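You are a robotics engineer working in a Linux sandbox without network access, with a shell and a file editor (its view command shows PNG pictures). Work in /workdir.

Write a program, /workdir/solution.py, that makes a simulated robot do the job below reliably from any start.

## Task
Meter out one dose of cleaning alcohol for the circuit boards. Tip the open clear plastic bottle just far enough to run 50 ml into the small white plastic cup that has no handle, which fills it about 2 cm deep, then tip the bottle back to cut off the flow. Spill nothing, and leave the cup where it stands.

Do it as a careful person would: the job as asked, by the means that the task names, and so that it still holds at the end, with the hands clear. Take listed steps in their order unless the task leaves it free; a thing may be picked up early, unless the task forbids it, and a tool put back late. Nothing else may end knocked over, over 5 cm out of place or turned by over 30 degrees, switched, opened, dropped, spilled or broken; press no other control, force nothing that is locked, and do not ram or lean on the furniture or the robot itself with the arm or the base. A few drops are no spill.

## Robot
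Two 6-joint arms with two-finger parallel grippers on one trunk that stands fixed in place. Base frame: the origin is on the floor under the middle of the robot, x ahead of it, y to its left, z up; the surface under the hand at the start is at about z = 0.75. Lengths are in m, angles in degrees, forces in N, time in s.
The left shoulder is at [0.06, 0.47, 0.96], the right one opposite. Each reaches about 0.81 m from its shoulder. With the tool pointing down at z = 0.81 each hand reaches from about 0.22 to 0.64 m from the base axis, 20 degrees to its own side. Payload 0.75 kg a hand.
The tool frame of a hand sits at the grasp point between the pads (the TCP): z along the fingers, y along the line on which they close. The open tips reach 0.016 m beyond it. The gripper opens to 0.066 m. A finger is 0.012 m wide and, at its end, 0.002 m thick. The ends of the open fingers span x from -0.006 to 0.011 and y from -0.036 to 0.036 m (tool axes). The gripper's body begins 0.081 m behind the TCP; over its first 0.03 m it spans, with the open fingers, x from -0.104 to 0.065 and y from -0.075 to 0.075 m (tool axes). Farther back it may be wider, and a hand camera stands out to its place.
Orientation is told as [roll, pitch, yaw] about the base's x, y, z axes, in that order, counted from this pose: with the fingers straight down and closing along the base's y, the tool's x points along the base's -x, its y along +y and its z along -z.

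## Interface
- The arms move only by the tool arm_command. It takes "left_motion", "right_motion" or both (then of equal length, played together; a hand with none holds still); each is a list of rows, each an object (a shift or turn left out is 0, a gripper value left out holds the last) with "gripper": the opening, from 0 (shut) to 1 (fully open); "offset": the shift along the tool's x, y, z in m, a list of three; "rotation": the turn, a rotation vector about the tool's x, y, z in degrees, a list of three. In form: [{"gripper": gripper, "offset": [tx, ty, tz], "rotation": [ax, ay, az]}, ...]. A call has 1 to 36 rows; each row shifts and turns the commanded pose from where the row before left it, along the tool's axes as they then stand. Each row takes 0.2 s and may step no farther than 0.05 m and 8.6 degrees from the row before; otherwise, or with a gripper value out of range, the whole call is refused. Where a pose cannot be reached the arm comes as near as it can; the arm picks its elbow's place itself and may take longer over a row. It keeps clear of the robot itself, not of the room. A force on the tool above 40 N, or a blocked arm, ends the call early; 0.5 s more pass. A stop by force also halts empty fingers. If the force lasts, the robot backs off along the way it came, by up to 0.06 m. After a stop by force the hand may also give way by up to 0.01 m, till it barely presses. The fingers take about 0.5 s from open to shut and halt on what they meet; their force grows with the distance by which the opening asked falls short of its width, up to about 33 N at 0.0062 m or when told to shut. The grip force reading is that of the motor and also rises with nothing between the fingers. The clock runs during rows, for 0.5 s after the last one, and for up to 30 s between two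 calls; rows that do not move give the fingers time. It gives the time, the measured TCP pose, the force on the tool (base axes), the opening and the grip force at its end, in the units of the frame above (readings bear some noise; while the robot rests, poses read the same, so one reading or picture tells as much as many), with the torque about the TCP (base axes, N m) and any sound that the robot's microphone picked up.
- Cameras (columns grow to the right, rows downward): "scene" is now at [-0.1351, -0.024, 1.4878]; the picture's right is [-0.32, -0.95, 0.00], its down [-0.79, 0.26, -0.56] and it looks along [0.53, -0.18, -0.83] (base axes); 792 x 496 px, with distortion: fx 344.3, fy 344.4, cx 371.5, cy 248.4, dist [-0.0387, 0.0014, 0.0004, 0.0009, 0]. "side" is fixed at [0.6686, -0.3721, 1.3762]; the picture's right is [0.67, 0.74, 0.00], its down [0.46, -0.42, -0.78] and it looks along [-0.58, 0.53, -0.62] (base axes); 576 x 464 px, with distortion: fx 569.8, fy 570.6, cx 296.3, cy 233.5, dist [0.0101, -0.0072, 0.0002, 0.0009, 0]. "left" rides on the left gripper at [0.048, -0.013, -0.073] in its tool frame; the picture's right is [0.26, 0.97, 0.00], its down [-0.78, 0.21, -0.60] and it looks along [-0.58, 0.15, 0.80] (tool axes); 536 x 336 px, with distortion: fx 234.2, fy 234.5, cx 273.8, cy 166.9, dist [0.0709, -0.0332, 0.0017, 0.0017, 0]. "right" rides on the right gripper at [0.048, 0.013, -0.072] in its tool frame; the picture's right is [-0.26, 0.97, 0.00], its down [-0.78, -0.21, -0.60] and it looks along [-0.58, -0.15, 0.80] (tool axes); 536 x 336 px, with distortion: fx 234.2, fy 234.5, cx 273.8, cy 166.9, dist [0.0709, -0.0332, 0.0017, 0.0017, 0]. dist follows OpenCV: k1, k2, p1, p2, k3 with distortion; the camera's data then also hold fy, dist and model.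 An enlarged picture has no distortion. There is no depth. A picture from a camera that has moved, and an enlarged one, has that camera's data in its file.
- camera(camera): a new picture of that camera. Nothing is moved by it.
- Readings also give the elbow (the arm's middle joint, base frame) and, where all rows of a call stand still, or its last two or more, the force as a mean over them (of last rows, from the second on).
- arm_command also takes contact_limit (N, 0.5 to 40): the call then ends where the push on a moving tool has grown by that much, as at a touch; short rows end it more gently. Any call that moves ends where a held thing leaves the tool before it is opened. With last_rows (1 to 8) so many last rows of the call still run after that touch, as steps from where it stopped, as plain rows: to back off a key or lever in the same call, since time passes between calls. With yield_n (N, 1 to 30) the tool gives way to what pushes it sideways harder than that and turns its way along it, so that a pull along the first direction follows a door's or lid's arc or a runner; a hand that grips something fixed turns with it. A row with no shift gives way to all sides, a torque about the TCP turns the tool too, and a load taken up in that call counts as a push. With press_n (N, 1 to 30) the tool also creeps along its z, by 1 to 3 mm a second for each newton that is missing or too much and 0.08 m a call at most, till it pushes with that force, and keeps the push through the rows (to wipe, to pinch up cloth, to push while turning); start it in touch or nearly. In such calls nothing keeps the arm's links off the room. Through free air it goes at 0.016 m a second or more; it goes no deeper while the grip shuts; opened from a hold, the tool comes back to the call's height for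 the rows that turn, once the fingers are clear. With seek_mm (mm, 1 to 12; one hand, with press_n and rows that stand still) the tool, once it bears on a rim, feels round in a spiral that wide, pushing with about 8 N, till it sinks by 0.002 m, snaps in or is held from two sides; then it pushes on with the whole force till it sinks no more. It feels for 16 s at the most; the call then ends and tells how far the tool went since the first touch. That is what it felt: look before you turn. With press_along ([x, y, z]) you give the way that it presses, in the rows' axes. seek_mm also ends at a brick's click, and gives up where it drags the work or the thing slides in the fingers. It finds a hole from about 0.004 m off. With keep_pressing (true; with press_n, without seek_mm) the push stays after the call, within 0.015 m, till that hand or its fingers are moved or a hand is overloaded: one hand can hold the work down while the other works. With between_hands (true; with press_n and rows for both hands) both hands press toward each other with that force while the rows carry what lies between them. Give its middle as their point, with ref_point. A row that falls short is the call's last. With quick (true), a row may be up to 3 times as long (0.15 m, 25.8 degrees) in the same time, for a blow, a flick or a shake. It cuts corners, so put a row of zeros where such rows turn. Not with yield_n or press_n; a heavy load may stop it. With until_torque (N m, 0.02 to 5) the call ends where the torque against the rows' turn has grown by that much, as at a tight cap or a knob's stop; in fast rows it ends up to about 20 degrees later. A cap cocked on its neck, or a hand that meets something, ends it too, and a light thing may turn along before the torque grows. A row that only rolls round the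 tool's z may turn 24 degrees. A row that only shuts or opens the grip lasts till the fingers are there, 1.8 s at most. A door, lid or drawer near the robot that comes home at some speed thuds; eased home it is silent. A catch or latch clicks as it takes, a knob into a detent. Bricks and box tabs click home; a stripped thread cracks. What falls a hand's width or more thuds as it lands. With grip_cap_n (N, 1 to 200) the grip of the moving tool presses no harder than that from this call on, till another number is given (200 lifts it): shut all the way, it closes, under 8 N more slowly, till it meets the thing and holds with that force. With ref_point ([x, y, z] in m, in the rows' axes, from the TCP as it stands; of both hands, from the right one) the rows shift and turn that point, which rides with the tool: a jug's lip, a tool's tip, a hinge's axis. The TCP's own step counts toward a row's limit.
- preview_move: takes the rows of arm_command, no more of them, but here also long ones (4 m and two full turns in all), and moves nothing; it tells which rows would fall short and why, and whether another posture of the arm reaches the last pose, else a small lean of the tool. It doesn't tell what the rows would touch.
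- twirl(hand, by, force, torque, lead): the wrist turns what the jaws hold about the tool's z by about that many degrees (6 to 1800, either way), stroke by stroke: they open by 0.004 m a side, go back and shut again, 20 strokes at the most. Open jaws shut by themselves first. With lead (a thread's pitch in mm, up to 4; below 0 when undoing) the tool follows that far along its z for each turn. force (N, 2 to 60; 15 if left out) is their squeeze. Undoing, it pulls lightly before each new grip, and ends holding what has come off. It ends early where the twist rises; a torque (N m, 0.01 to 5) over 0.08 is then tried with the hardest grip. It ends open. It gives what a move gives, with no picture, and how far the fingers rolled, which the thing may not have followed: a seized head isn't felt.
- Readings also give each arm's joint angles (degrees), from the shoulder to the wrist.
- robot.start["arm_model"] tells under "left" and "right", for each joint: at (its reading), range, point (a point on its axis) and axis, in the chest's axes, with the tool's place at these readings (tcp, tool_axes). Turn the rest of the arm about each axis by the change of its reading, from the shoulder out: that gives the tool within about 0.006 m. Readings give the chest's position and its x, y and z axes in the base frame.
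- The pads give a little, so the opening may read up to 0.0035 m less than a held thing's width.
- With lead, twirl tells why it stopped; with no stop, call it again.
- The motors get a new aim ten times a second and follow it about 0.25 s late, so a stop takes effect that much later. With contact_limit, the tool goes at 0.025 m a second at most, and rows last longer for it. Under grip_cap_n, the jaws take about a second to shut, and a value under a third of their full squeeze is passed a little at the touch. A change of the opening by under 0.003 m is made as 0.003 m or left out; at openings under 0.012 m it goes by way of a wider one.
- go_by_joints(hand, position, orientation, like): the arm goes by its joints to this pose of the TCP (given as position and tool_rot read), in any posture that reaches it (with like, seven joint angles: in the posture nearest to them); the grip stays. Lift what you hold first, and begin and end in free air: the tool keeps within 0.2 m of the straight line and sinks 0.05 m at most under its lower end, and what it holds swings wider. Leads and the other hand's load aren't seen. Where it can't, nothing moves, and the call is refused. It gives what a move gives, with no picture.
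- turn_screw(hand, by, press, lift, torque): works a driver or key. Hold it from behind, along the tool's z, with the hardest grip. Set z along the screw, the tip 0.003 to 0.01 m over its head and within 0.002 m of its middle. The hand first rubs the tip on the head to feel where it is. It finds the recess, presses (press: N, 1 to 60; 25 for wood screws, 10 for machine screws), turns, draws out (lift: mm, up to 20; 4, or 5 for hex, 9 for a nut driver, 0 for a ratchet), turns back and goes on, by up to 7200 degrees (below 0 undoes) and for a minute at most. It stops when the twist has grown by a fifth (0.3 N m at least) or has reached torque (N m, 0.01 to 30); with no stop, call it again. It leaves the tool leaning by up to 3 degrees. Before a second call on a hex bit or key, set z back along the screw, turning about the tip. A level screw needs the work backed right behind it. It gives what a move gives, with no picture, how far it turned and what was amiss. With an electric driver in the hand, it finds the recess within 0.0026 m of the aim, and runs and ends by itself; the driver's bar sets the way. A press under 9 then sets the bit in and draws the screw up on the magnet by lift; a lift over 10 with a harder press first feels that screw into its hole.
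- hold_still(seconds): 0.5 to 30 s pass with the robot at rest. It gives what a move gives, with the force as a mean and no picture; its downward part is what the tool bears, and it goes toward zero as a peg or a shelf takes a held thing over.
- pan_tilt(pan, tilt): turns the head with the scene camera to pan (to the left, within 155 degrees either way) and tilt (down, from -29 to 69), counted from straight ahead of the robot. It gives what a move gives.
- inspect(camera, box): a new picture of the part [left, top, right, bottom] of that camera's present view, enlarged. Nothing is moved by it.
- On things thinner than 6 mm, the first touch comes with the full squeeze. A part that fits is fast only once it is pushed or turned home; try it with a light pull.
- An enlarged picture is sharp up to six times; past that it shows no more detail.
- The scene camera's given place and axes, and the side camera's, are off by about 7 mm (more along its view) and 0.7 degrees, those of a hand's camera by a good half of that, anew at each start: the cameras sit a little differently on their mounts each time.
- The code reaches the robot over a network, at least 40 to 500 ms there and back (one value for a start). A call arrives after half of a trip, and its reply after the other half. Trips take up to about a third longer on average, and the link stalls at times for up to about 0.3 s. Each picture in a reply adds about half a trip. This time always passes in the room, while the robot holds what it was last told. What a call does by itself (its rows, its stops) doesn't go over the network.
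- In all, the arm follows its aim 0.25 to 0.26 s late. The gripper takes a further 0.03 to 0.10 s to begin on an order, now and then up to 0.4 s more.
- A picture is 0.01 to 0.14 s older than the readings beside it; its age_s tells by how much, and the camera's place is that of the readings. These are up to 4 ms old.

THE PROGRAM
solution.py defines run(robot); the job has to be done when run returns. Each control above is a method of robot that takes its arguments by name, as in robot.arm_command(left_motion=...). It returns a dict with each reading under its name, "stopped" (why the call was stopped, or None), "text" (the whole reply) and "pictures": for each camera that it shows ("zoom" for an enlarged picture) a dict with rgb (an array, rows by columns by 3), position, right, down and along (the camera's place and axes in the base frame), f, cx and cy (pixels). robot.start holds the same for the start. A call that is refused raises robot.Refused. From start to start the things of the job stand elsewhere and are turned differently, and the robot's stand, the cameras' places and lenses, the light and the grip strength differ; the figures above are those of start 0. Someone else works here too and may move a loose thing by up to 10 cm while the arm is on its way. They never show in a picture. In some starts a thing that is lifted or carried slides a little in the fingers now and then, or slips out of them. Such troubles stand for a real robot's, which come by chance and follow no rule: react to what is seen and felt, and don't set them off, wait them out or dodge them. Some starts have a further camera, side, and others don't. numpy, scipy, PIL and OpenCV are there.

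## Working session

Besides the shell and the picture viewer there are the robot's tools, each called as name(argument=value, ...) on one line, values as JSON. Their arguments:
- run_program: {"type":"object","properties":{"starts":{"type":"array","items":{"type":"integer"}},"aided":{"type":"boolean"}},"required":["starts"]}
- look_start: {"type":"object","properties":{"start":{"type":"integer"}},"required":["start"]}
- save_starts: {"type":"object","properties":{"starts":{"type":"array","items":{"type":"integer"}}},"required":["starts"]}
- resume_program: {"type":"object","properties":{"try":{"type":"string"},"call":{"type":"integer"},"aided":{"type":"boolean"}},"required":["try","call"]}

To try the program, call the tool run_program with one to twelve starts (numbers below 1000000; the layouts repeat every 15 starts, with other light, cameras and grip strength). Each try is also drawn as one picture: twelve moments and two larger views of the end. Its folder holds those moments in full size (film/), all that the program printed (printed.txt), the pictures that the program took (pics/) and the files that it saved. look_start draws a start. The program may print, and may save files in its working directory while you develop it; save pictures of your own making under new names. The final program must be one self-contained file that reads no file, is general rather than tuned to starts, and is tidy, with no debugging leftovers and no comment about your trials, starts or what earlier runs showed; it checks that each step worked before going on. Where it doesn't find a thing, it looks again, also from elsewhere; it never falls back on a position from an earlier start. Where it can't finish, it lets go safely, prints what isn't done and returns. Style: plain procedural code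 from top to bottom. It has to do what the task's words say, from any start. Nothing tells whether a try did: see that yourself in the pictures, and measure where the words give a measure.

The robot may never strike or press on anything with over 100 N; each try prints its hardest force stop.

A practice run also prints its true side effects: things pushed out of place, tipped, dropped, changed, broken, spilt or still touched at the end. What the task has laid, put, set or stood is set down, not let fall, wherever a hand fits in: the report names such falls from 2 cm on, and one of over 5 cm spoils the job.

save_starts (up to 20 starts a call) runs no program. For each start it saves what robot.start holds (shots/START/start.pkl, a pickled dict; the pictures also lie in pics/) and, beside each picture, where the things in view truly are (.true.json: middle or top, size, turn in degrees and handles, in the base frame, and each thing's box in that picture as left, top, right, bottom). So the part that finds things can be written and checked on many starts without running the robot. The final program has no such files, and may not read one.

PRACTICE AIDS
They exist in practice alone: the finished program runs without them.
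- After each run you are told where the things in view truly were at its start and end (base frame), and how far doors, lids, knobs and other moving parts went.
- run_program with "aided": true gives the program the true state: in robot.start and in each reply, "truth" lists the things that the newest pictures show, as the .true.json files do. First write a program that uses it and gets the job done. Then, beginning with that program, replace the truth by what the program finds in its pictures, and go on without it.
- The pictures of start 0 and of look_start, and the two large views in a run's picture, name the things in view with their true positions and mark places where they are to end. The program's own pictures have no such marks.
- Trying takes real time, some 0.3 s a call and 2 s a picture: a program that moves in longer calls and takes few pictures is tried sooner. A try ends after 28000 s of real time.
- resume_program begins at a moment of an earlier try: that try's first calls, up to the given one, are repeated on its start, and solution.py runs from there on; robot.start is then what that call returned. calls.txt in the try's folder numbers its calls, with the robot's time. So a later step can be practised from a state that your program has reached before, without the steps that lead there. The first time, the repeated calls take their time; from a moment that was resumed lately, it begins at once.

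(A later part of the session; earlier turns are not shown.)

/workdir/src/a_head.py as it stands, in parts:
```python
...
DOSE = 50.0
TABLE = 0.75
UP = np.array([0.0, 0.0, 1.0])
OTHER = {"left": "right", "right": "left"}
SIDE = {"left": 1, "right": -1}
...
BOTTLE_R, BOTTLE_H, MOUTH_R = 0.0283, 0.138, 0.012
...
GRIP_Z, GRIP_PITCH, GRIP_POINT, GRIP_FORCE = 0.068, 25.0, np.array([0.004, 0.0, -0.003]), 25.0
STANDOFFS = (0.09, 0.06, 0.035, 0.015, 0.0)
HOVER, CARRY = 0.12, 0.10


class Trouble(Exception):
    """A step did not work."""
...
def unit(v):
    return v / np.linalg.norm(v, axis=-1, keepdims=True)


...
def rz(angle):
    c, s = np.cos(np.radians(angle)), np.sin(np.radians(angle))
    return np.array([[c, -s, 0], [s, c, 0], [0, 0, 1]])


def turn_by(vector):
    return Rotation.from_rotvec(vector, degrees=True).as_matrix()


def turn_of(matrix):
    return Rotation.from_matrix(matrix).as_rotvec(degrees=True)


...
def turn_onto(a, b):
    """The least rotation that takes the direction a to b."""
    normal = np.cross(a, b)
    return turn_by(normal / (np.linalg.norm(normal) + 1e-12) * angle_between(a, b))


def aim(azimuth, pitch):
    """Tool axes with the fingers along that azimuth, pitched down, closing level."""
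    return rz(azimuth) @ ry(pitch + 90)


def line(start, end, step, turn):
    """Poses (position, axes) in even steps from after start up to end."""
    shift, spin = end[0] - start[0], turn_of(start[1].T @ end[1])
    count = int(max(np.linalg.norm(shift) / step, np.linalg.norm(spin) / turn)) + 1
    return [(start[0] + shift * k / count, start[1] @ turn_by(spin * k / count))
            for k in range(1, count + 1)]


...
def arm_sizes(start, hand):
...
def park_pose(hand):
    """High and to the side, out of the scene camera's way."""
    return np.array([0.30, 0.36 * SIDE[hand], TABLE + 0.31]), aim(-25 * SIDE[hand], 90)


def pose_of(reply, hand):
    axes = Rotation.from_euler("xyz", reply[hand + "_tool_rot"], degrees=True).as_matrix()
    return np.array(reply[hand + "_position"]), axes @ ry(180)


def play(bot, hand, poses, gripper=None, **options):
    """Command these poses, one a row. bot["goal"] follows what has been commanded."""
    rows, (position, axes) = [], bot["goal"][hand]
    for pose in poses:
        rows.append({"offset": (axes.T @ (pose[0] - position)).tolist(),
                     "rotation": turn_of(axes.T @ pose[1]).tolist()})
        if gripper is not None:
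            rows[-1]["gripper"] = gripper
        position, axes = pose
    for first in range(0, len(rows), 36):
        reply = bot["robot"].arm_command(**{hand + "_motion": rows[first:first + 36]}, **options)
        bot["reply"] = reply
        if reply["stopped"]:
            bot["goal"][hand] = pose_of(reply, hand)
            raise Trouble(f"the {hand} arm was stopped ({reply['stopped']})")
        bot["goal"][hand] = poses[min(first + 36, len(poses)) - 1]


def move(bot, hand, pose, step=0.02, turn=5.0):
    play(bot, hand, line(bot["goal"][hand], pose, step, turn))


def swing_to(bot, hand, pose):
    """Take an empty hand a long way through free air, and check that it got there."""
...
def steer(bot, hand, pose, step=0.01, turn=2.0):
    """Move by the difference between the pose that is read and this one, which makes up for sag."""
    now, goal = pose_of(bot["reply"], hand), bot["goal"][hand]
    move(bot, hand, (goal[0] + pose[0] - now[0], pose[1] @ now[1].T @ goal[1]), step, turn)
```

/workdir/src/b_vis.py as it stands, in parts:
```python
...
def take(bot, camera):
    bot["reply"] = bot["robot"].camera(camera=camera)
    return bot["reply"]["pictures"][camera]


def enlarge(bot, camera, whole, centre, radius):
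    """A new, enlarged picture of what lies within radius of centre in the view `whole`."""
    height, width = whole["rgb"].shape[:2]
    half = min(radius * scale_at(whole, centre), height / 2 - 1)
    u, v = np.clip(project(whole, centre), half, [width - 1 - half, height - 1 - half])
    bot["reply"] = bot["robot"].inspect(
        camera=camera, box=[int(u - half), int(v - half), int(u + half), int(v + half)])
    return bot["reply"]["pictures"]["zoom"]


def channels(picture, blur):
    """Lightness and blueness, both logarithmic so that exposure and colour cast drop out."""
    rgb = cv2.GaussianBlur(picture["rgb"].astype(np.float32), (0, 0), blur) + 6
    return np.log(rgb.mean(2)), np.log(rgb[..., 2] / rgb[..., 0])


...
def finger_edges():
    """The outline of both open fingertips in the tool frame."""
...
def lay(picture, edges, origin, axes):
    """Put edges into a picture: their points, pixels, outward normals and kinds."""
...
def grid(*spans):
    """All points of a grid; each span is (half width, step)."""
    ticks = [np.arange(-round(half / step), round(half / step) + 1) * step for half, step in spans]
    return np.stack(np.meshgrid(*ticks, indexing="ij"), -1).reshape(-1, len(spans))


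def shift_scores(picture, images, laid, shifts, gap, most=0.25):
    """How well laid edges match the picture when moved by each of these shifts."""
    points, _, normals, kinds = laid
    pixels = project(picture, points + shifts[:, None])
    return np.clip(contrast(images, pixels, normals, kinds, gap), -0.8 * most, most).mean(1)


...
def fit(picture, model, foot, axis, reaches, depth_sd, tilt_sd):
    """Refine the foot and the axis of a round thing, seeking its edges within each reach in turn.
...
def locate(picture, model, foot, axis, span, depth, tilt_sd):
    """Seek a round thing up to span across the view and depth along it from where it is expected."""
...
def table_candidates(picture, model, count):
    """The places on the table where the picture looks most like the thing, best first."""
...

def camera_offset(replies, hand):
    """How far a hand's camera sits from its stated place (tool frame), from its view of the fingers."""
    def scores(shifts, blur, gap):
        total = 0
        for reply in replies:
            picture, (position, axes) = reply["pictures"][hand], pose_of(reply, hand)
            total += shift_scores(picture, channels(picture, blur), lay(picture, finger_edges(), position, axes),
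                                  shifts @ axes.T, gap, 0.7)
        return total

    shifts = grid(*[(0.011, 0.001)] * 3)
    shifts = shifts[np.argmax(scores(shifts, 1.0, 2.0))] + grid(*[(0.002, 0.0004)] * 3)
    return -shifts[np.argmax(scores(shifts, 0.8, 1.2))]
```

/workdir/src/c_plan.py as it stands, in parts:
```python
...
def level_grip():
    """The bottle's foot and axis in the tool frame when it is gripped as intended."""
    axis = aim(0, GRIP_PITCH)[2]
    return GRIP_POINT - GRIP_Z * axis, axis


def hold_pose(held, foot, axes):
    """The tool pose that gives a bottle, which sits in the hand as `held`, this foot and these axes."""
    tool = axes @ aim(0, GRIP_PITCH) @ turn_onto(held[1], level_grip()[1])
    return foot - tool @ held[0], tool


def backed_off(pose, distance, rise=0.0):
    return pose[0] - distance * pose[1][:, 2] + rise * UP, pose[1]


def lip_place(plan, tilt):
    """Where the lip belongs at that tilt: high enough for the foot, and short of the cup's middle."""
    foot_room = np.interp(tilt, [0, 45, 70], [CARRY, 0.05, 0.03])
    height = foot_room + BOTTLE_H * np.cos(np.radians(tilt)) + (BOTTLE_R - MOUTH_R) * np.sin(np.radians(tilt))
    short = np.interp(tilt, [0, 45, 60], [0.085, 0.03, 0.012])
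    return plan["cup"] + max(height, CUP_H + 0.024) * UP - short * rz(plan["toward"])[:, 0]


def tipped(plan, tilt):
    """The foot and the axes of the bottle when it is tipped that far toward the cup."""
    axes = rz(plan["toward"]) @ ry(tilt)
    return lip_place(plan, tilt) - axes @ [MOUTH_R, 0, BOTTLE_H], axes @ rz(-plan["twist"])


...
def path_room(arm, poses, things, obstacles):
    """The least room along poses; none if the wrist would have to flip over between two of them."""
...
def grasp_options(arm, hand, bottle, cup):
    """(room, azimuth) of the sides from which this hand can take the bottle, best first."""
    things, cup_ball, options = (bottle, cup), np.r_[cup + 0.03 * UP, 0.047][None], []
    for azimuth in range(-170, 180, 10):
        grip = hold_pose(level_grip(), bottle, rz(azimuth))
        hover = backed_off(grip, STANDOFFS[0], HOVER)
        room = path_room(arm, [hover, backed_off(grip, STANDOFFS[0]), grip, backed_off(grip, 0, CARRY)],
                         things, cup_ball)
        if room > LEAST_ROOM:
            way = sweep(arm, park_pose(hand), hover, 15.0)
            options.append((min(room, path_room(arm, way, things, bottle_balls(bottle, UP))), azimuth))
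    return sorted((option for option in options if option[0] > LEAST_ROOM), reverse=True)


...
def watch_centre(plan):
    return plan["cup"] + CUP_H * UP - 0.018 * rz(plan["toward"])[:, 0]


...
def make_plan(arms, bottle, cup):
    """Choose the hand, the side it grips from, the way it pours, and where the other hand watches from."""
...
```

```bash
cd /workdir/src
python3 - <<'E'
s=open('c_plan.py').read()
s=s.replace('''def lip_place(plan, tilt):''','''def hover_pose(bottle, azimuth):
    """Above and behind the bottle, with the bottle in the hand camera's view."""
    return bottle + rz(azimuth) @ [-0.12, 0, 0.2], aim(azimuth, 60)


def lip_place(plan, tilt):''')
s=s.replace('''        hover = backed_off(grip, STANDOFFS[0], HOVER)
        room = path_room(arm, [hover, backed_off(grip, STANDOFFS[0]), grip, backed_off(grip, 0, CARRY)],
                         things, cup_ball)
''','''        hover = hover_pose(bottle, azimuth)
        way = [hover] + line(hover, backed_off(grip, STANDOFF), 0.04, 10) + [grip, backed_off(grip, 0, CARRY)]
        room = path_room(arm, way, things, cup_ball)
''')
open('c_plan.py','w').write(s)
s=open('a_head.py').read()
s=s.replace('''STANDOFFS = (0.09, 0.06, 0.035, 0.015, 0.0)
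HOVER, CARRY = 0.12, 0.10
''','''# How far back the hand begins its approach, and how high it carries the bottle.
STANDOFF, CARRY = 0.09, 0.10
# The share of a thing's edges that a picture must bear out.
SURE = 0.45
''')
open('a_head.py','w').write(s)
E
cat > d_steps.py <<'E'
# ---------------------------------------------------------------- finding

def on_table(bot, camera, whole, model, guess, span):
    """The foot of the thing if an enlarged picture shows it standing near guess, else None."""
    picture = enlarge(bot, camera, whole, guess + 0.05 * UP, 0.085 + span)
    foot, _, share = locate(picture, model, guess, UP, span, 0.0 if camera == "scene" else 0.024, 3.0)
    if share < SURE:
        return None
    sight = foot - picture["position"]
    return foot + sight * (TABLE - foot[2]) / sight[2]


def search(bot, camera, whole, model, tries):
    for guess in table_candidates(whole, model, tries):
        foot = on_table(bot, camera, whole, model, guess, 0.012)
        if foot is not None:
            return foot
    return None


def find_things(bot):
    """The feet of the bottle and the cup: by the head's camera, failing that by the hands'."""
    models, found = {"bottle": bottle_edges, "cup": cup_edges}, {"bottle": None, "cup": None}
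    for camera, pan in (("scene", 0), ("scene", -20), ("right", 0), ("left", 0), ("scene", 20)):
        if camera == "scene":
            bot["robot"].pan_tilt(pan=pan, tilt=56)
        else:
            swing_to(bot, camera, (np.array([0.28, 0.12 * SIDE[camera], TABLE + 0.3]), aim(0, 100)))
        whole = take(bot, camera)
        for name, model in models.items():
            if found[name] is None:
                found[name] = search(bot, camera, whole, model, 4)
        if camera != "scene":
            swing_to(bot, camera, park_pose(camera))
        missing = [name for name, foot in found.items() if foot is None]
        if not missing:
            return found["bottle"], found["cup"]
    raise Trouble("no standing " + " and no ".join(missing) + " can be seen")


def check_cup(bot, plan):
    """Raise if the head's camera sees the cup elsewhere than the plan has it."""
    whole = take(bot, "scene")
    foot = on_table(bot, "scene", whole, cup_edges, plan["cup"], 0.012)
    if foot is None:
        foot = search(bot, "scene", whole, cup_edges, 2)
    if foot is not None and np.linalg.norm(foot - plan["cup"]) > 0.02:
        raise Trouble("the cup has been moved")


def see_bottle(bot, hand, foot, axis, span, tilt_sd):
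    """The bottle's foot and axis by a hand's own camera, in the frame of that hand's readings."""
    for more in (0.0, 0.015):
        picture = take(bot, hand)
        picture = dict(picture, position=picture["position"] + pose_of(bot["reply"], hand)[1] @ bot["lens"][hand])
        seen_foot, seen_axis, share = locate(picture, bottle_edges, foot, axis, span + more, span + more, tilt_sd)
        if share > SURE:
            return seen_foot, seen_axis
    raise Trouble("the bottle is not where it was")


def see_grip(bot, hand, held):
    """How the bottle sits in the hand now: its foot and axis in the tool frame."""
    if not 0.046 < bot["reply"][hand + "_finger_gap"] < 0.061:
        raise Trouble("the bottle is not in the hand")
    position, axes = pose_of(bot["reply"], hand)
    foot, axis = see_bottle(bot, hand, position + axes @ held[0], axes @ held[1], 0.012, 8.0)
    position, axes = pose_of(bot["reply"], hand)
    return (foot - position) @ axes, axis @ axes


# ---------------------------------------------------------------- handling the bottle

def grip_for(plan, held, foot, axis):
    return hold_pose(held, foot, turn_onto(UP, axis) @ rz(plan["azimuth"]))


def close_in(bot, plan):
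    """Bring the open fingers round the bottle in steps, looking after each."""
    hand = plan["hand"]
    swing_to(bot, hand, hover_pose(plan["bottle"], plan["azimuth"]))
    check_cup(bot, plan)
    foot, axis = see_bottle(bot, hand, plan["bottle"], UP, 0.036, 3.0)
    if np.linalg.norm(foot - plan["bottle"]) > 0.05:
        raise Trouble("the bottle has been moved")
    plan["stage"] = "near"
    for standoff, slack, span in ((STANDOFF, 0.008, 0.03), (0.06, 0.005, 0.012), (0.035, 0.0025, 0.009),
                                  (0.015, 0.0025, 0.006), (0.0, 0.0035, 0.006)):
        for _ in range(5):
            steer(bot, hand, backed_off(grip_for(plan, level_grip(), foot, axis), standoff),
                  *((0.02, 4.0) if standoff == STANDOFF else (0.007, 1.5)))
            foot, axis = see_bottle(bot, hand, foot, axis, span, 3.0)
            position, axes = pose_of(bot["reply"], hand)
            miss = (backed_off(grip_for(plan, level_grip(), foot, axis), standoff)[0] - position) @ axes
            if abs(miss[1]) < slack and np.linalg.norm(miss) < slack + 0.004:
                break
        else:
            raise Trouble("the fingers could not be lined up with the bottle")
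    plan["home"] = (foot, axis)


def pick_up(bot, plan):
    hand = plan["hand"]
    plan["stage"], plan["held"] = "holding", level_grip()
    play(bot, hand, [bot["goal"][hand]] * 2, gripper=0.0, grip_cap_n=GRIP_FORCE)
    plan["held"] = see_grip(bot, hand, plan["held"])
    position, axes = pose_of(bot["reply"], hand)
    plan["home"] = (position + axes @ plan["held"][0], axes @ plan["held"][1])
    move(bot, hand, backed_off(bot["goal"][hand], 0, CARRY + 0.01), 0.012)
    plan["held"] = see_grip(bot, hand, plan["held"])
    foot = pose_of(bot["reply"], hand)[0] + pose_of(bot["reply"], hand)[1] @ plan["held"][0]
    if foot[2] < plan["home"][0][2] + CARRY - 0.035:
        raise Trouble("the bottle did not come up with the hand")


def put_back(bot, plan):
    """Carry the upright bottle back, lower it till the table bears it, and let go."""
    hand, (foot, axis) = plan["hand"], plan["home"]
    if bot["reply"][hand + "_finger_gap"] > 0.04:
        above = grip_for(plan, plan["held"], foot + CARRY * UP, axis)
        if pose_of(bot["reply"], hand)[0][2] > above[0][2] - 0.05:
            move(bot, hand, above, 0.02, 4.0)
        try:
            plan["held"] = see_grip(bot, hand, plan["held"])
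        except Trouble as trouble:
            print(f"Setting the bottle down as it was last seen in the hand: {trouble}.")
        steer(bot, hand, grip_for(plan, plan["held"], foot + 0.025 * UP, axis), 0.012)
        steer(bot, hand, grip_for(plan, plan["held"], foot + 0.008 * UP, axis), 0.005)
        down = grip_for(plan, plan["held"], foot, axis)[0][2]
        for _ in range(4):
            height = pose_of(bot["reply"], hand)[0][2]
            move(bot, hand, backed_off(bot["goal"][hand], 0, -np.clip(height - down + 0.003, 0.003, 0.012)), 0.003)
            if pose_of(bot["reply"], hand)[0][2] < down + 0.001 or height - pose_of(bot["reply"], hand)[0][2] < 0.001:
                break
    play(bot, hand, [bot["goal"][hand]] * 2, gripper=1.0)
    plan["stage"] = "near"


def withdraw(bot, plan):
    """Draw the open hand straight back from the bottle, then up."""
    hand = plan["hand"]
    position, axes = bot["goal"][hand]
    away = np.clip(STANDOFF - (plan["bottle"] - position)[:2] @ unit(axes[:2, 2]), 0.0, STANDOFF)
    poses = line((position, axes), backed_off((position, axes), away), 0.012, 2.0)
    play(bot, hand, poses + line(poses[-1], hover_pose(plan["bottle"], plan["azimuth"]), 0.025, 5.0))
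    plan["stage"] = "clear"


# ---------------------------------------------------------------- pouring

def righted(picture, watch):
    """The watching camera's place corrected so that the cup stands level where the plan has it."""
    turn, shift = watch["turn"], watch["shift"]
    return dict(picture, position=turn @ picture["position"] + shift,
                **{key: turn @ picture[key] for key in ("right", "down", "along")})


def post_watcher(bot, plan):
    """Bring the other hand's camera over the cup, and find the cup in its picture."""
    watcher = OTHER[plan["hand"]]
    swing_to(bot, watcher, plan["watch"])
    whole = take(bot, watcher)
    foot, axis, share = locate(whole, cup_edges, plan["cup"], UP, 0.048, 0.024, 4.0)
    if share > SURE:
        picture = enlarge(bot, watcher, whole, foot + 0.03 * UP, 0.055)
        foot, axis, share = fit(picture, cup_edges, foot, axis, (0.002, 0.001, 0.0005), 0.02, 3.0)
    if share < SURE:
        raise Trouble("the cup is not where it was")
    turn = turn_onto(axis, UP)
    watch = {"camera": watcher, "turn": turn, "shift": plan["cup"] - turn @ foot}
    watch["whole"] = righted(whole, watch)
    return watch


def watch_picture(bot, watch, centre, radius):
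    return righted(enlarge(bot, watch["camera"], watch["whole"], centre, radius), watch)


def tip(bot, plan, tilt, step, shift=0.0, turn=np.zeros(3)):
    """Tip the bottle about its lip to this tilt, by step a row, and blend in a correction on the way."""
    count = int(max(abs(tilt - plan["tilt"]) / step - 0.01, np.linalg.norm(shift) / 0.005,
                    np.linalg.norm(turn) / 1.5)) + 1
    poses = []
    for share in np.arange(1, count + 1) / count:
        now = plan["tilt"] + share * (tilt - plan["tilt"])
        foot, axes = tipped(plan, now)
        lip, fix = lip_place(plan, now), turn_by(plan["turn"] + share * turn)
        poses.append(hold_pose(plan["held"], lip + fix @ (foot - lip) + plan["shift"] + share * shift, fix @ axes))
    plan.update(tilt=tilt, shift=plan["shift"] + shift, turn=plan["turn"] + turn)
    play(bot, plan["hand"], poses)


def lip_error(picture, plan, span):
    """The shift and the turn that would bring the bottle, as the picture shows it, to where it belongs."""
    foot, axes = tipped(plan, plan["tilt"])
    foot, axis, share = locate(picture, bottle_edges, foot, axes[:, 2], span, span, 5.0)
    if share < SURE:
        return None
    lowest = unit(axis * axis[2] - UP)
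    lip = foot + BOTTLE_H * axis + MOUTH_R * lowest
    return lip_place(plan, plan["tilt"]) - lip, turn_of(turn_onto(axis, axes[:, 2]))


def line_up(bot, plan, watch):
    """Tip the bottle as far as it can't yet run, and bring the lip over the cup by sight."""
    for tilt, span, slack in ((40, 0.042, 0.02), (58, 0.024, 0.005)):
        tip(bot, plan, tilt, 3.0)
        for _ in range(5):
            foot, axes = tipped(plan, tilt)
            error = lip_error(watch_picture(bot, watch, foot + 0.09 * axes[:, 2], 0.06 + span), plan, span)
            if error is None:
                raise Trouble("the bottle's neck can't be seen over the cup")
            tip(bot, plan, tilt, 3.0, 0.8 * error[0], 0.8 * error[1])
            if np.linalg.norm(error[0]) < slack:
                break


E
cat > e_pour.py <<'E'
def pour(bot, plan, watch):
    for tilt in [62, 66, 70, 73, 76, 78] + list(range(80, 95)):
        tip(bot, plan, tilt, 1.0, plan.pop("due", 0.0))
        picture = watch_picture(bot, watch, watch_centre(plan), 0.062)
        error = lip_error(picture, plan, 0.009)
        if error is not None and np.linalg.norm(error[0]) > 0.004:
            plan["due"] = 0.5 * error[0]
    for k in range(3):
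        lip_error(watch_picture(bot, watch, watch_centre(plan), 0.062), plan, 0.009)
    tip(bot, plan, 80, 5.0)
    for k in range(2):
        lip_error(watch_picture(bot, watch, watch_centre(plan), 0.062), plan, 0.009)
    tip(bot, plan, 0, 3.0)
    watch_picture(bot, watch, watch_centre(plan), 0.062)
    plan["poured"] = DOSE


E
cat > f_run.py <<'E'
# ---------------------------------------------------------------- the job

def serve(bot, plan):
    """Fetch the bottle and pour the dose."""
    close_in(bot, plan)
    pick_up(bot, plan)
    watch = post_watcher(bot, plan)
    move(bot, plan["hand"], hold_pose(plan["held"], *tipped(plan, 0)), 0.02, 4.0)
    plan["held"] = see_grip(bot, plan["hand"], plan["held"])
    line_up(bot, plan, watch)
    pour(bot, plan, watch)


def tidy_up(bot, plan):
    """From wherever the work ended: bottle upright and back in its place, both hands parked."""
    if plan["tilt"] > 0:
        tip(bot, plan, 0, 3.0)
    swing_to(bot, OTHER[plan["hand"]], park_pose(OTHER[plan["hand"]]))
    if plan["stage"] == "holding":
        put_back(bot, plan)
    if plan["stage"] == "near":
        withdraw(bot, plan)
    swing_to(bot, plan["hand"], park_pose(plan["hand"]))


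def run(robot):
    start = robot.start
    bot = {"robot": robot, "reply": start, "lens": {},
           "arm": {hand: arm_sizes(start, hand) for hand in OTHER},
           "goal": {hand: pose_of(start, hand) for hand in OTHER}}
    for hand in OTHER:
        swing_to(bot, hand, park_pose(hand))
        take(bot, hand)
        bot["lens"][hand] = camera_offset([start, bot["reply"]], hand)
    for _ in range(3):
        plan = make_plan(bot["arm"], *find_things(bot))
        plan.update(stage="clear", tilt=0.0, shift=np.zeros(3), turn=np.zeros(3), poured=0.0)
        try:
            serve(bot, plan)
        except Trouble as trouble:
            print(f"Starting over: {trouble}.")
        tidy_up(bot, plan)
        if plan["poured"]:
            break
E
cat > dbg.py <<'E'


# DEBUG
import pickle as _pk
np.set_printoptions(precision=1, suppress=True, linewidth=220)
_LOG = []
_B = {}
def _truth(name):
    for t in _B['bot']['reply'].get('truth', []):
        if t['name'] == name: return t
def _t(): return '%5.1f' % _B['bot']['reply']['time']
def _wrap(name, after):
    f = globals()[name]
    def g(*a, **k):
        if a and isinstance(a[0], dict) and 'robot' in a[0]: _B['bot'] = a[0]
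        r = f(*a, **k); after(r, *a, **k); return r
    globals()[name] = g
def _say(*a):
    with open('log.txt', 'a') as f: print(_t(), *a, file=f)
def _n():
    return _B.get('n', 0)
def _loc(r, *a, **k): _B['share'] = r[2]
_wrap('fit', _loc)
_wrap('take', lambda r, *a: None)
_wrap('camera_offset', lambda r, rep, h: _say('lens', h, r * 1000))
_wrap('find_things', lambda r, b: _say('found', r[0] * 1000, r[1] * 1000))
_wrap('on_table', lambda r, *a: _say('on_table', a[1], a[3].__name__, None if r is None else r * 1000, '%.2f' % _B['share']))
def _plan(r, *a):
    _B['plan'] = r; _say('plan', {k: r[k] for k in ('hand', 'azimuth', 'toward', 'twist')})
_wrap('make_plan', _plan)
def _sb(r, bot, hand, *a):
    p, R = pose_of(bot['reply'], hand); t = _truth('alcohol bottle')
    _say('bottle', 'tool', (r[0] + GRIP_Z * r[1] - p) @ R * 1000, 'ang', turn_of(turn_onto(level_grip()[1], r[1] @ R)), '%.2f' % _B['share'], 'sag', (p - bot['goal'][hand][0]) * 1000,
         'gap', bot['reply'][hand + '_finger_gap'], 'F', bot['reply'][hand + '_contact_force'], t and (t['centre'], t['tilt']))
_wrap('see_bottle', _sb)
_wrap('post_watcher', lambda r, bot, plan: _say('watch', 'turn', turn_of(r['turn']), 'off', (r['turn'].T @ (plan['cup'] - r['shift']) - plan['cup']) * 1000, '%.2f' % _B['share']))
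def _wp(r, bot, watch, *a):
    p = _B['plan']
    _LOG.append(dict(picture=dict(r, rgb=cv2.imencode('.png', r['rgb'])[1]), time=bot['reply']['time'], plan={k: p[k] for k in p}, truth=_truth('alcohol bottle'), cup=_truth('weighing cup')))
_wrap('watch_picture', _wp)
def _le(r, pic, plan, span):
    t = _truth('alcohol bottle'); Z = rz(plan['toward'])
    _say('lip', len(_LOG) - 1, 'tilt %.1f' % plan['tilt'], r and (r[0] @ Z * 1000, r[1] @ Z), '%.2f' % _B['share'], 'fix', plan['shift'] * 1000, plan['turn'], t and (t['centre'], t['tilt']))
_wrap('lip_error', _le)
_wrap('put_back', lambda r, bot, plan: _say('put', (pose_of(bot['reply'], plan['hand'])[0] - grip_for(plan, plan['held'], *plan['home'])[0]) * 1000, (pose_of(bot['reply'], plan['hand'])[0] - bot['goal'][plan['hand']][0]) * 1000))
_run = run
def run(robot):
    try: _run(robot)
    finally: _pk.dump(_LOG, open('log.pkl', 'wb'))
E
cat > build.sh <<'E'
cd /workdir/src; cat a_head.py b_vis.py c_plan.py d_steps.py e_pour.py f_run.py $1 > ../solution.py
E
sh build.sh dbg.py; cd ../dev; python3 p1.py | cut -c1-170
```

```text
(array([-51.715,  15.929,  78.383,  -0.019,  86.469, -51.611]), np.float64(0.10105242626785704)) [51.7, 16.0, 0.0, 78.3, 0.1, 86.6, 51.6] [-0.  0.  0.] 1.1102230246251565
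(array([51.763, 16.256, 77.737,  0.004, 86.647, 51.661]), np.float64(0.0992167261960819)) [51.7, 16.2, 0.0, 77.8, 0.1, 86.7, 51.6] [-0.  0.  0.] 2.220446049250313e-16
0 (0.4, -0.102, 0.35, 0.078) right az   20 tow  105 tw  60 | watch az -138 d 0.27 | room g 0.038 p 0.018 w 0.042 sight 0.012 1.5s
1 (0.298, -0.096, 0.377, 0.072)  left az  -90 tow  -45 tw  30 | watch az   86 d 0.27 | room g 0.038 p 0.030 w 0.037 sight 0.004 1.6s
2 (0.447, -0.116, 0.285, 0.119)  left az  -80 tow  -75 tw  30 | watch az   56 d 0.27 | room g 0.021 p 0.030 w 0.029 sight 0.004 1.4s
3 (0.361, -0.04, 0.449, 0.135)  left az  -80 tow  -30 tw  30 | watch az   99 d 0.39 | room g 0.038 p 0.030 w 0.032 sight 0.007 1.1s
4 (0.365, 0.036, 0.437, 0.157)  left az  -70 tow  -45 tw  30 | watch az   85 d 0.33 | room g 0.020 p 0.030 w 0.035 sight 0.005 1.1s
5 (0.473, -0.258, 0.312, -0.051) right az  -10 tow   75 tw  45 | watch az -123 d 0.27 | room g 0.038 p 0.023 w 0.033 sight -0.005 1.2s
6 (0.241, -0.202, 0.283, 0.118)  left az -110 tow  -75 tw  30 | watch az   56 d 0.27 | room g 0.010 p 0.030 w 0.029 sight 0.004 0.9s
7 (0.487, -0.14, 0.46, 0.114) right az   10 tow  -30 tw -60 | watch az -123 d 0.27 | room g 0.038 p 0.018 w 0.037 sight 0.007 1.2s
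8 (0.312, -0.113, 0.299, 0.157)  left az  -90 tow  -90 tw  30 | watch az   40 d 0.33 | room g 0.035 p 0.030 w 0.054 sight 0.005 1.1s
9 (0.391, -0.042, 0.278, 0.11)  left az  -90 tow  -75 tw  30 | watch az   56 d 0.27 | room g 0.035 p 0.030 w 0.031 sight 0.004 1.4s
10 (0.47, -0.149, 0.487, 0.184)  left az  -70 tow  -30 tw  30 | watch az   84 d 0.39 | room g 0.005 p 0.030 w 0.035 sight 0.002 1.0s
11 (0.451, -0.111, 0.408, 0.027) right az   20 tow    0 tw -30 | watch az -123 d 0.27 | room g 0.038 p 0.030 w 0.037 sight 0.004 1.8s
12 (0.438, -0.015, 0.446, 0.172)  left az  -70 tow  -45 tw  30 | watch az   84 d 0.39 | room g 0.035 p 0.030 w 0.065 sight 0.007 1.1s
13 (0.477, -0.215, 0.307, 0.006) right az    0 tow   90 tw  45 | watch az -138 d 0.27 | room g 0.038 p 0.023 w 0.032 sight 0.010 1.2s
14 (0.293, -0.142, 0.459, 0.107)  left az  -90 tow  -30 tw  30 | watch az   99 d 0.39 | room g 0.038 p 0.030 w 0.039 sight 0.007 1.2s
```

run_program(starts=[0], aided=true)

```text
start 0: the program crashed; ended at 4 s after 2 calls; force stops 0; side effects: none; picture: runs/007_start0/film.png
truly, at the start (base frame, m): alcohol bottle middle [0.4, -0.102, 0.819], turned 129.0 degrees; weighing cup middle [0.35, 0.078, 0.778], turned 63.0 degrees; lid middle [0.4, -0.3, 0.758], turned -90.0 degrees; tester bay spring contact middle [0.542, -0.006, 0.772], slid to -0.0 (shut 0.0, open 0.002); rechargeable cell middle [0.567, 0.073, 0.761], turned -106.0 degrees; cell charger middle [0.575, -0.135, 0.764], turned -95.0 degrees; rechargeable cell middle [0.575, 0.127, 0.761], turned -104.0 degrees; rechargeable cell middle [0.574, 0.097, 0.761], turned -100.0 degrees; test button middle [0.577, -0.039, 0.769], slid to -0.0 (shut 0.0, open 0.003); cell tray middle [0.576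, 0.112, 0.755], turned -101.0 degrees; rechargeable cell middle [0.587, 0.15, 0.761], turned -97.0 degrees; pliers middle [0.55, 0.275, 0.758], turned -76.0 degrees; cell tester middle [0.582, -0.018, 0.764], turned -81.0 degrees; charger switch middle [0.61, -0.172, 0.774], turned to -0.0 degrees (shut 0.0, open 40.0); steel dish middle [0.582, -0.27, 0.766], turned -90.0 degrees; mug middle [0.66, 0.25, 0.797], turned -50.0 degrees
truly, at the end (base frame, m): alcohol bottle middle [0.4, -0.102, 0.819], turned 129.0 degrees; weighing cup middle [0.35, 0.078, 0.778], turned 63.0 degrees; wide clear box lid middle [0.375, 0.631, 0.928], turned -89.0 degrees; lid middle [0.4, -0.3, 0.758], turned -90.0 degrees; tester bay spring contact middle [0.542, -0.006, 0.772], slid to -0.0 (shut 0.0, open 0.002); cell charger middle [0.575, -0.135, 0.764], turned -95.0 degrees; test button middle [0.577, -0.039, 0.769], slid to -0.0 (shut 0.0, open 0.003); cell tester middle [0.582, -0.018, 0.764], turned -81.0 degrees; charger switch middle [0.61, -0.172, 0.774], turned to -0.0 degrees (shut 0.0, open 40.0); wide clear box middle [0.374, 0.631, 0.85], turned -89.0 degrees; keypad double zero key middle [0.544, 0.402, 0.77], slid to -0.0 (shut 0.0, open 0.003); keypad dot key middle [0.544, 0.421, 0.77], slid to -0.0 (shut 0.0, open 0.003); steel dish middle [0.582, -0.27, 0.766], turned -90.0 degrees; keypad zero key middle [0.543, 0.45, 0.77], slid to -0.0 (shut 0.0, open 0.003); pliers middle [0.55, 0.275, 0.758], turned -76.0 degrees; keypad ok key middle [0.563, 0.403, 0.77], slid to -0.0 (shut 0.0, open 0.003)
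truly, parts that move: tester bay spring contact slides from 0 (shut) to 2 (open) mm: -0 at the start, -0 to -0 on the way, -0 at the end; test button slides from 0 (shut) to 3 (open) mm: -0 at the start, -0 to -0 on the way, -0 at the end; charger switch turns from 0 (shut) to 40 (open) degrees: -0 at the start, -0 to -0 on the way, -0 at the end; keypad double zero key slides from 0 (shut) to 3 (open) mm: -0 at the start, -0 to -0 on the way, -0 at the end; keypad dot key slides from 0 (shut) to 3 (open) mm: -0 at the start, -0 to -0 on the way, -0 at the end; keypad zero key slides from 0 (shut) to 3 (open) mm: -0 at the start, -0 to -0 on the way, -0 at the end; keypad ok key slides from 0 (shut) to 3 (open) mm: -0 at the start, -0 to -0 on the way, -0 at the end
Traceback (most recent call last):
  File "solution.py", line 940, in run
    try: _run(robot)
         ~~~~^^^^^^^
  File "solution.py", line 882, in run
    bot["lens"][hand] = camera_offset([start, bot["reply"]], hand)
                        ~~~~~~~~~~~~~^^^^^^^^^^^^^^^^^^^^^^^^^^^^^
  File "solution.py", line 908, in g
    r = f(*a, **k); after(r, *a, **k); return r
  File "solution.py", line 428, in camera_offset
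    shifts = shifts[np.argmax(scores(shifts, 1.0, 2.0))] + grid(*[(0.002, 0.0004)] * 3)
                              ~~~~~~^^^^^^^^^^^^^^^^^^
  File "solution.py", line 422, in scores
    picture, (position, axes) = reply["pictures"][hand], pose_of(reply, hand)
                                                         ~~~~~~~^^^^^^^^^^^^^
  File "solution.py", line 146, in pose_of
    axes = Rotation.from_euler("xyz", reply[hand + "_tool_rot"], degrees=True).as_matrix()
                                      ~~~~~^^^^^^^^^^^^^^^^^^^^
KeyError: 'left_tool_rot'
```

```bash
cd /workdir/src
python3 - <<'E'
import re
s=open('b_vis.py').read()
s=s.replace('''    bot["reply"] = bot["robot"].camera(camera=camera)
    return bot["reply"]["pictures"][camera]
''','''    return bot["robot"].camera(camera=camera)["pictures"][camera]
''')
s=s.replace('''    bot["reply"] = bot["robot"].inspect(
        camera=camera, box=[int(u - half), int(v - half), int(u + half), int(v + half)])
    return bot["reply"]["pictures"]["zoom"]
''','''    box = [int(u - half), int(v - half), int(u + half), int(v + half)]
    return bot["robot"].inspect(camera=camera, box=box)["pictures"]["zoom"]


def camera_axes(picture):
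    return np.column_stack([picture["right"], picture["down"], picture["along"]])
''')
a=s.index('def camera_offset')
s=s[:a]+'''def camera_mount(start, hand, second):
    """A hand camera's stated and true place and its axes in the tool frame.

    The true place follows from where the open fingers show in two pictures.
    """
    first, (position, axes) = start["pictures"][hand], pose_of(start, hand)
    stated, turn = (first["position"] - position) @ axes, axes.T @ camera_axes(first)
    in_tool = dict(zip(("right", "down", "along"), turn.T), position=stated)

    def best(shifts, blur, gap):
        total = 0
        for picture in (dict(first, **in_tool), dict(second, **in_tool)):
            laid = lay(picture, finger_edges(), np.zeros(3), np.eye(3))
            total += shift_scores(picture, channels(picture, blur), laid, shifts, gap, 0.7)
        return shifts[np.argmax(total)]

    rough = best(grid(*[(0.011, 0.001)] * 3), 1.0, 2.0)
    return {"stated": stated, "true": stated - best(rough + grid(*[(0.002, 0.0004)] * 3), 0.8, 1.2), "axes": turn}


def take_by_hand(bot, hand):
    """A hand camera's picture, given its true place; it also brings the hand's reading up to date."""
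    picture, mount = take(bot, hand), bot["mount"][hand]
    axes = turn_by(turn_of(camera_axes(picture) @ mount["axes"].T))
    position = picture["position"] - axes @ mount["stated"]
    bot["read"][hand] = (position, axes)
    return dict(picture, position=position + axes @ mount["true"])


'''
open('b_vis.py','w').write(s)
s=open('a_head.py').read()
s=s.replace('''        bot["reply"] = reply
''','''        bot["read"][hand], bot["gap"][hand] = pose_of(reply, hand), reply[hand + "_finger_gap"]
''').replace('bot["goal"][hand] = pose_of(reply, hand)','bot["goal"][hand] = bot["read"][hand]').replace('pose_of(bot["reply"], hand)','bot["read"][hand]')
open('a_head.py','w').write(s)
s=open('d_steps.py').read()
s=s.replace('''        picture = take(bot, hand)
        picture = dict(picture, position=picture["position"] + pose_of(bot["reply"], hand)[1] @ bot["lens"][hand])
''','''        picture = take_by_hand(bot, hand)
''').replace('pose_of(bot["reply"], hand)','bot["read"][hand]').replace('bot["reply"][hand + "_finger_gap"]','bot["gap"][hand]')
open('d_steps.py','w').write(s)
s=open('f_run.py').read()
s=s.replace('''"reply": start, "lens": {},''','''"mount": {}, "gap": {},''').replace('''           "goal":''','''           "read": {hand: pose_of(start, hand) for hand in OTHER},
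           "goal":''').replace('''        take(bot, hand)
        bot["lens"][hand] = camera_offset([start, bot["reply"]], hand)
''','''        bot["mount"][hand] = camera_mount(start, hand, take(bot, hand))
''')
open('f_run.py','w').write(s)
s=open('dbg.py').read()
s=s.replace("_B['bot']['reply'].get('truth', [])","_B.get('truth', [])").replace("_B['bot']['reply']['time']","_B['time']").replace("bot['reply']['time']","_B['time']")
s=s.replace("_wrap('camera_offset', lambda r, rep, h: _say('lens', h, r * 1000))","_wrap('camera_mount', lambda r, rep, h, p: _say('lens', h, (r['true'] - r['stated']) * 1000))")
s=s.replace("pose_of(bot['reply'], hand)","bot['read'][hand]").replace("pose_of(bot['reply'], plan['hand'])","bot['read'][plan['hand']]").replace("bot['reply'][hand + '_finger_gap']","bot['gap'][hand]").replace("bot['reply'][hand + '_contact_force']","_B[hand + '_contact_force']")
s=s.replace("    try: _run(robot)","    try: _run(_Spy(robot))").replace("_run = run\n","""class _Spy:
    def __init__(s, r): s.r = r; s.start = r.start; s.Refused = r.Refused; _B['time'] = 0
    def __getattr__(s, n):
        def g(**k):
            r = getattr(s.r, n)(**k)
            _B.update({k: v for k, v in r.items() if k in ('time', 'left_contact_force', 'right_contact_force') or (k == 'truth' and r.get('pictures'))})
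            if 'keys' + n not in _B: _B['keys' + n] = 1; _say(n, list(r), r['text'][:200] if n in ('camera', 'inspect') else '')
            if n == 'arm_command' and ('short' in r['text'] or 'reach' in r['text'] or 'sound' in r['text'] or r['stopped']): _say('TEXT', [l for l in r['text'].splitlines() if not l.startswith(('left_', 'right_', 'chest', 'head', 'time'))])
            return r
        return g
_run = run
""")
open('dbg.py','w').write(s)
E
sh build.sh dbg.py; grep -n 'reply' ../solution.py | head -30
```

```text
145:def pose_of(reply, hand):
146:    axes = Rotation.from_euler("xyz", reply[hand + "_tool_rot"], degrees=True).as_matrix()
147:    return np.array(reply[hand + "_position"]), axes @ ry(180)
160:        reply = bot["robot"].arm_command(**{hand + "_motion": rows[first:first + 36]}, **options)
161:        bot["read"][hand], bot["gap"][hand] = pose_of(reply, hand), reply[hand + "_finger_gap"]
162:        if reply["stopped"]:
164:            raise Trouble(f"the {hand} arm was stopped ({reply['stopped']})")
```

run_program(starts=[0], aided=true)

```text
start 0: the program ran to its end; ended at 103 s after 99 calls; force stops 0; side effects: spilled 30 ml or g; something was spilt; picture: runs/008_start0/film.png
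truly, at the start (base frame, m): alcohol bottle middle [0.4, -0.102, 0.819], turned 129.0 degrees; weighing cup middle [0.35, 0.078, 0.778], turned 63.0 degrees; lid middle [0.4, -0.3, 0.758], turned -90.0 degrees; tester bay spring contact middle [0.542, -0.006, 0.772], slid to -0.0 (shut 0.0, open 0.002); rechargeable cell middle [0.567, 0.073, 0.761], turned -106.0 degrees; cell charger middle [0.575, -0.135, 0.764], turned -95.0 degrees; rechargeable cell middle [0.575, 0.127, 0.761], turned -104.0 degrees; rechargeable cell middle [0.574, 0.097, 0.761], turned -100.0 degrees; test button middle [0.577, -0.039, 0.769], slid to -0.0 (shut 0.0, open 0.003); cell tray middle [0.576, 0.112, 0.755], turned -101.0 degrees; rechargeable cell middle [0.587, 0.15, 0.761], turned -97.0 degrees; pliers middle [0.55, 0.275, 0.758], turned -76.0 degrees; cell tester middle [0.582, -0.018, 0.764], turned -81.0 degrees; charger switch middle [0.61, -0.172, 0.774], turned to -0.0 degrees (shut 0.0, open 40.0); steel dish middle [0.582, -0.27, 0.766], turned -90.0 degrees; mug middle [0.66, 0.25, 0.797], turned -50.0 degrees
truly, at the end (base frame, m): alcohol bottle middle [0.408, -0.097, 0.819], turned 133.0 degrees; weighing cup middle [0.369, 0.118, 0.778], turned 58.0 degrees; wide clear box lid middle [0.375, 0.631, 0.928], turned -89.0 degrees; lid middle [0.4, -0.3, 0.758], turned -90.0 degrees; wide clear box middle [0.374, 0.631, 0.85], turned -89.0 degrees; keypad double zero key middle [0.544, 0.402, 0.77], slid to -0.0 (shut 0.0, open 0.003); keypad dot key middle [0.544, 0.421, 0.77], slid to -0.0 (shut 0.0, open 0.003); circuit board middle [0.555, -0.395, 0.762], turned -86.0 degrees; keypad zero key middle [0.543, 0.45, 0.77], slid to -0.0 (shut 0.0, open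 0.003); pliers middle [0.55, 0.275, 0.758], turned -76.0 degrees; keypad ok key middle [0.563, 0.403, 0.77], slid to -0.0 (shut 0.0, open 0.003); keypad three key middle [0.563, 0.422, 0.77], slid to -0.0 (shut 0.0, open 0.003); forward arrow key middle [0.543, 0.483, 0.77], slid to -0.0 (shut 0.0, open 0.003); keypad two key middle [0.563, 0.441, 0.77], slid to -0.0 (shut 0.0, open 0.003); keypad one key middle [0.562, 0.46, 0.77], slid to -0.0 (shut 0.0, open 0.003); down arrow key middle [0.543, 0.502, 0.77], slid to -0.0 (shut 0.0, open 0.003)
truly, parts that move: tester bay spring contact slides from 0 (shut) to 2 (open) mm: -0 at the start, -0 to -0 on the way, -0 at the end; test button slides from 0 (shut) to 3 (open) mm: -0 at the start, -0 to -0 on the way, -0 at the end; charger switch turns from 0 (shut) to 40 (open) degrees: -0 at the start, -0 to -0 on the way, -0 at the end; keypad double zero key slides from 0 (shut) to 3 (open) mm: -0 at the start, -0 to -0 on the way, -0 at the end; keypad dot key slides from 0 (shut) to 3 (open) mm: -0 at the start, -0 to -0 on the way, -0 at the end; keypad zero key slides from 0 (shut) to 3 (open) mm: -0 at the start, -0 to -0 on the way, -0 at the end; keypad ok key slides from 0 (shut) to 3 (open) mm: -0 at the start, -0 to -0 on the way, -0 at the end; keypad three key slides from 0 (shut) to 3 (open) mm: -0 at the start, -0 to -0 on the way, -0 at the end
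```

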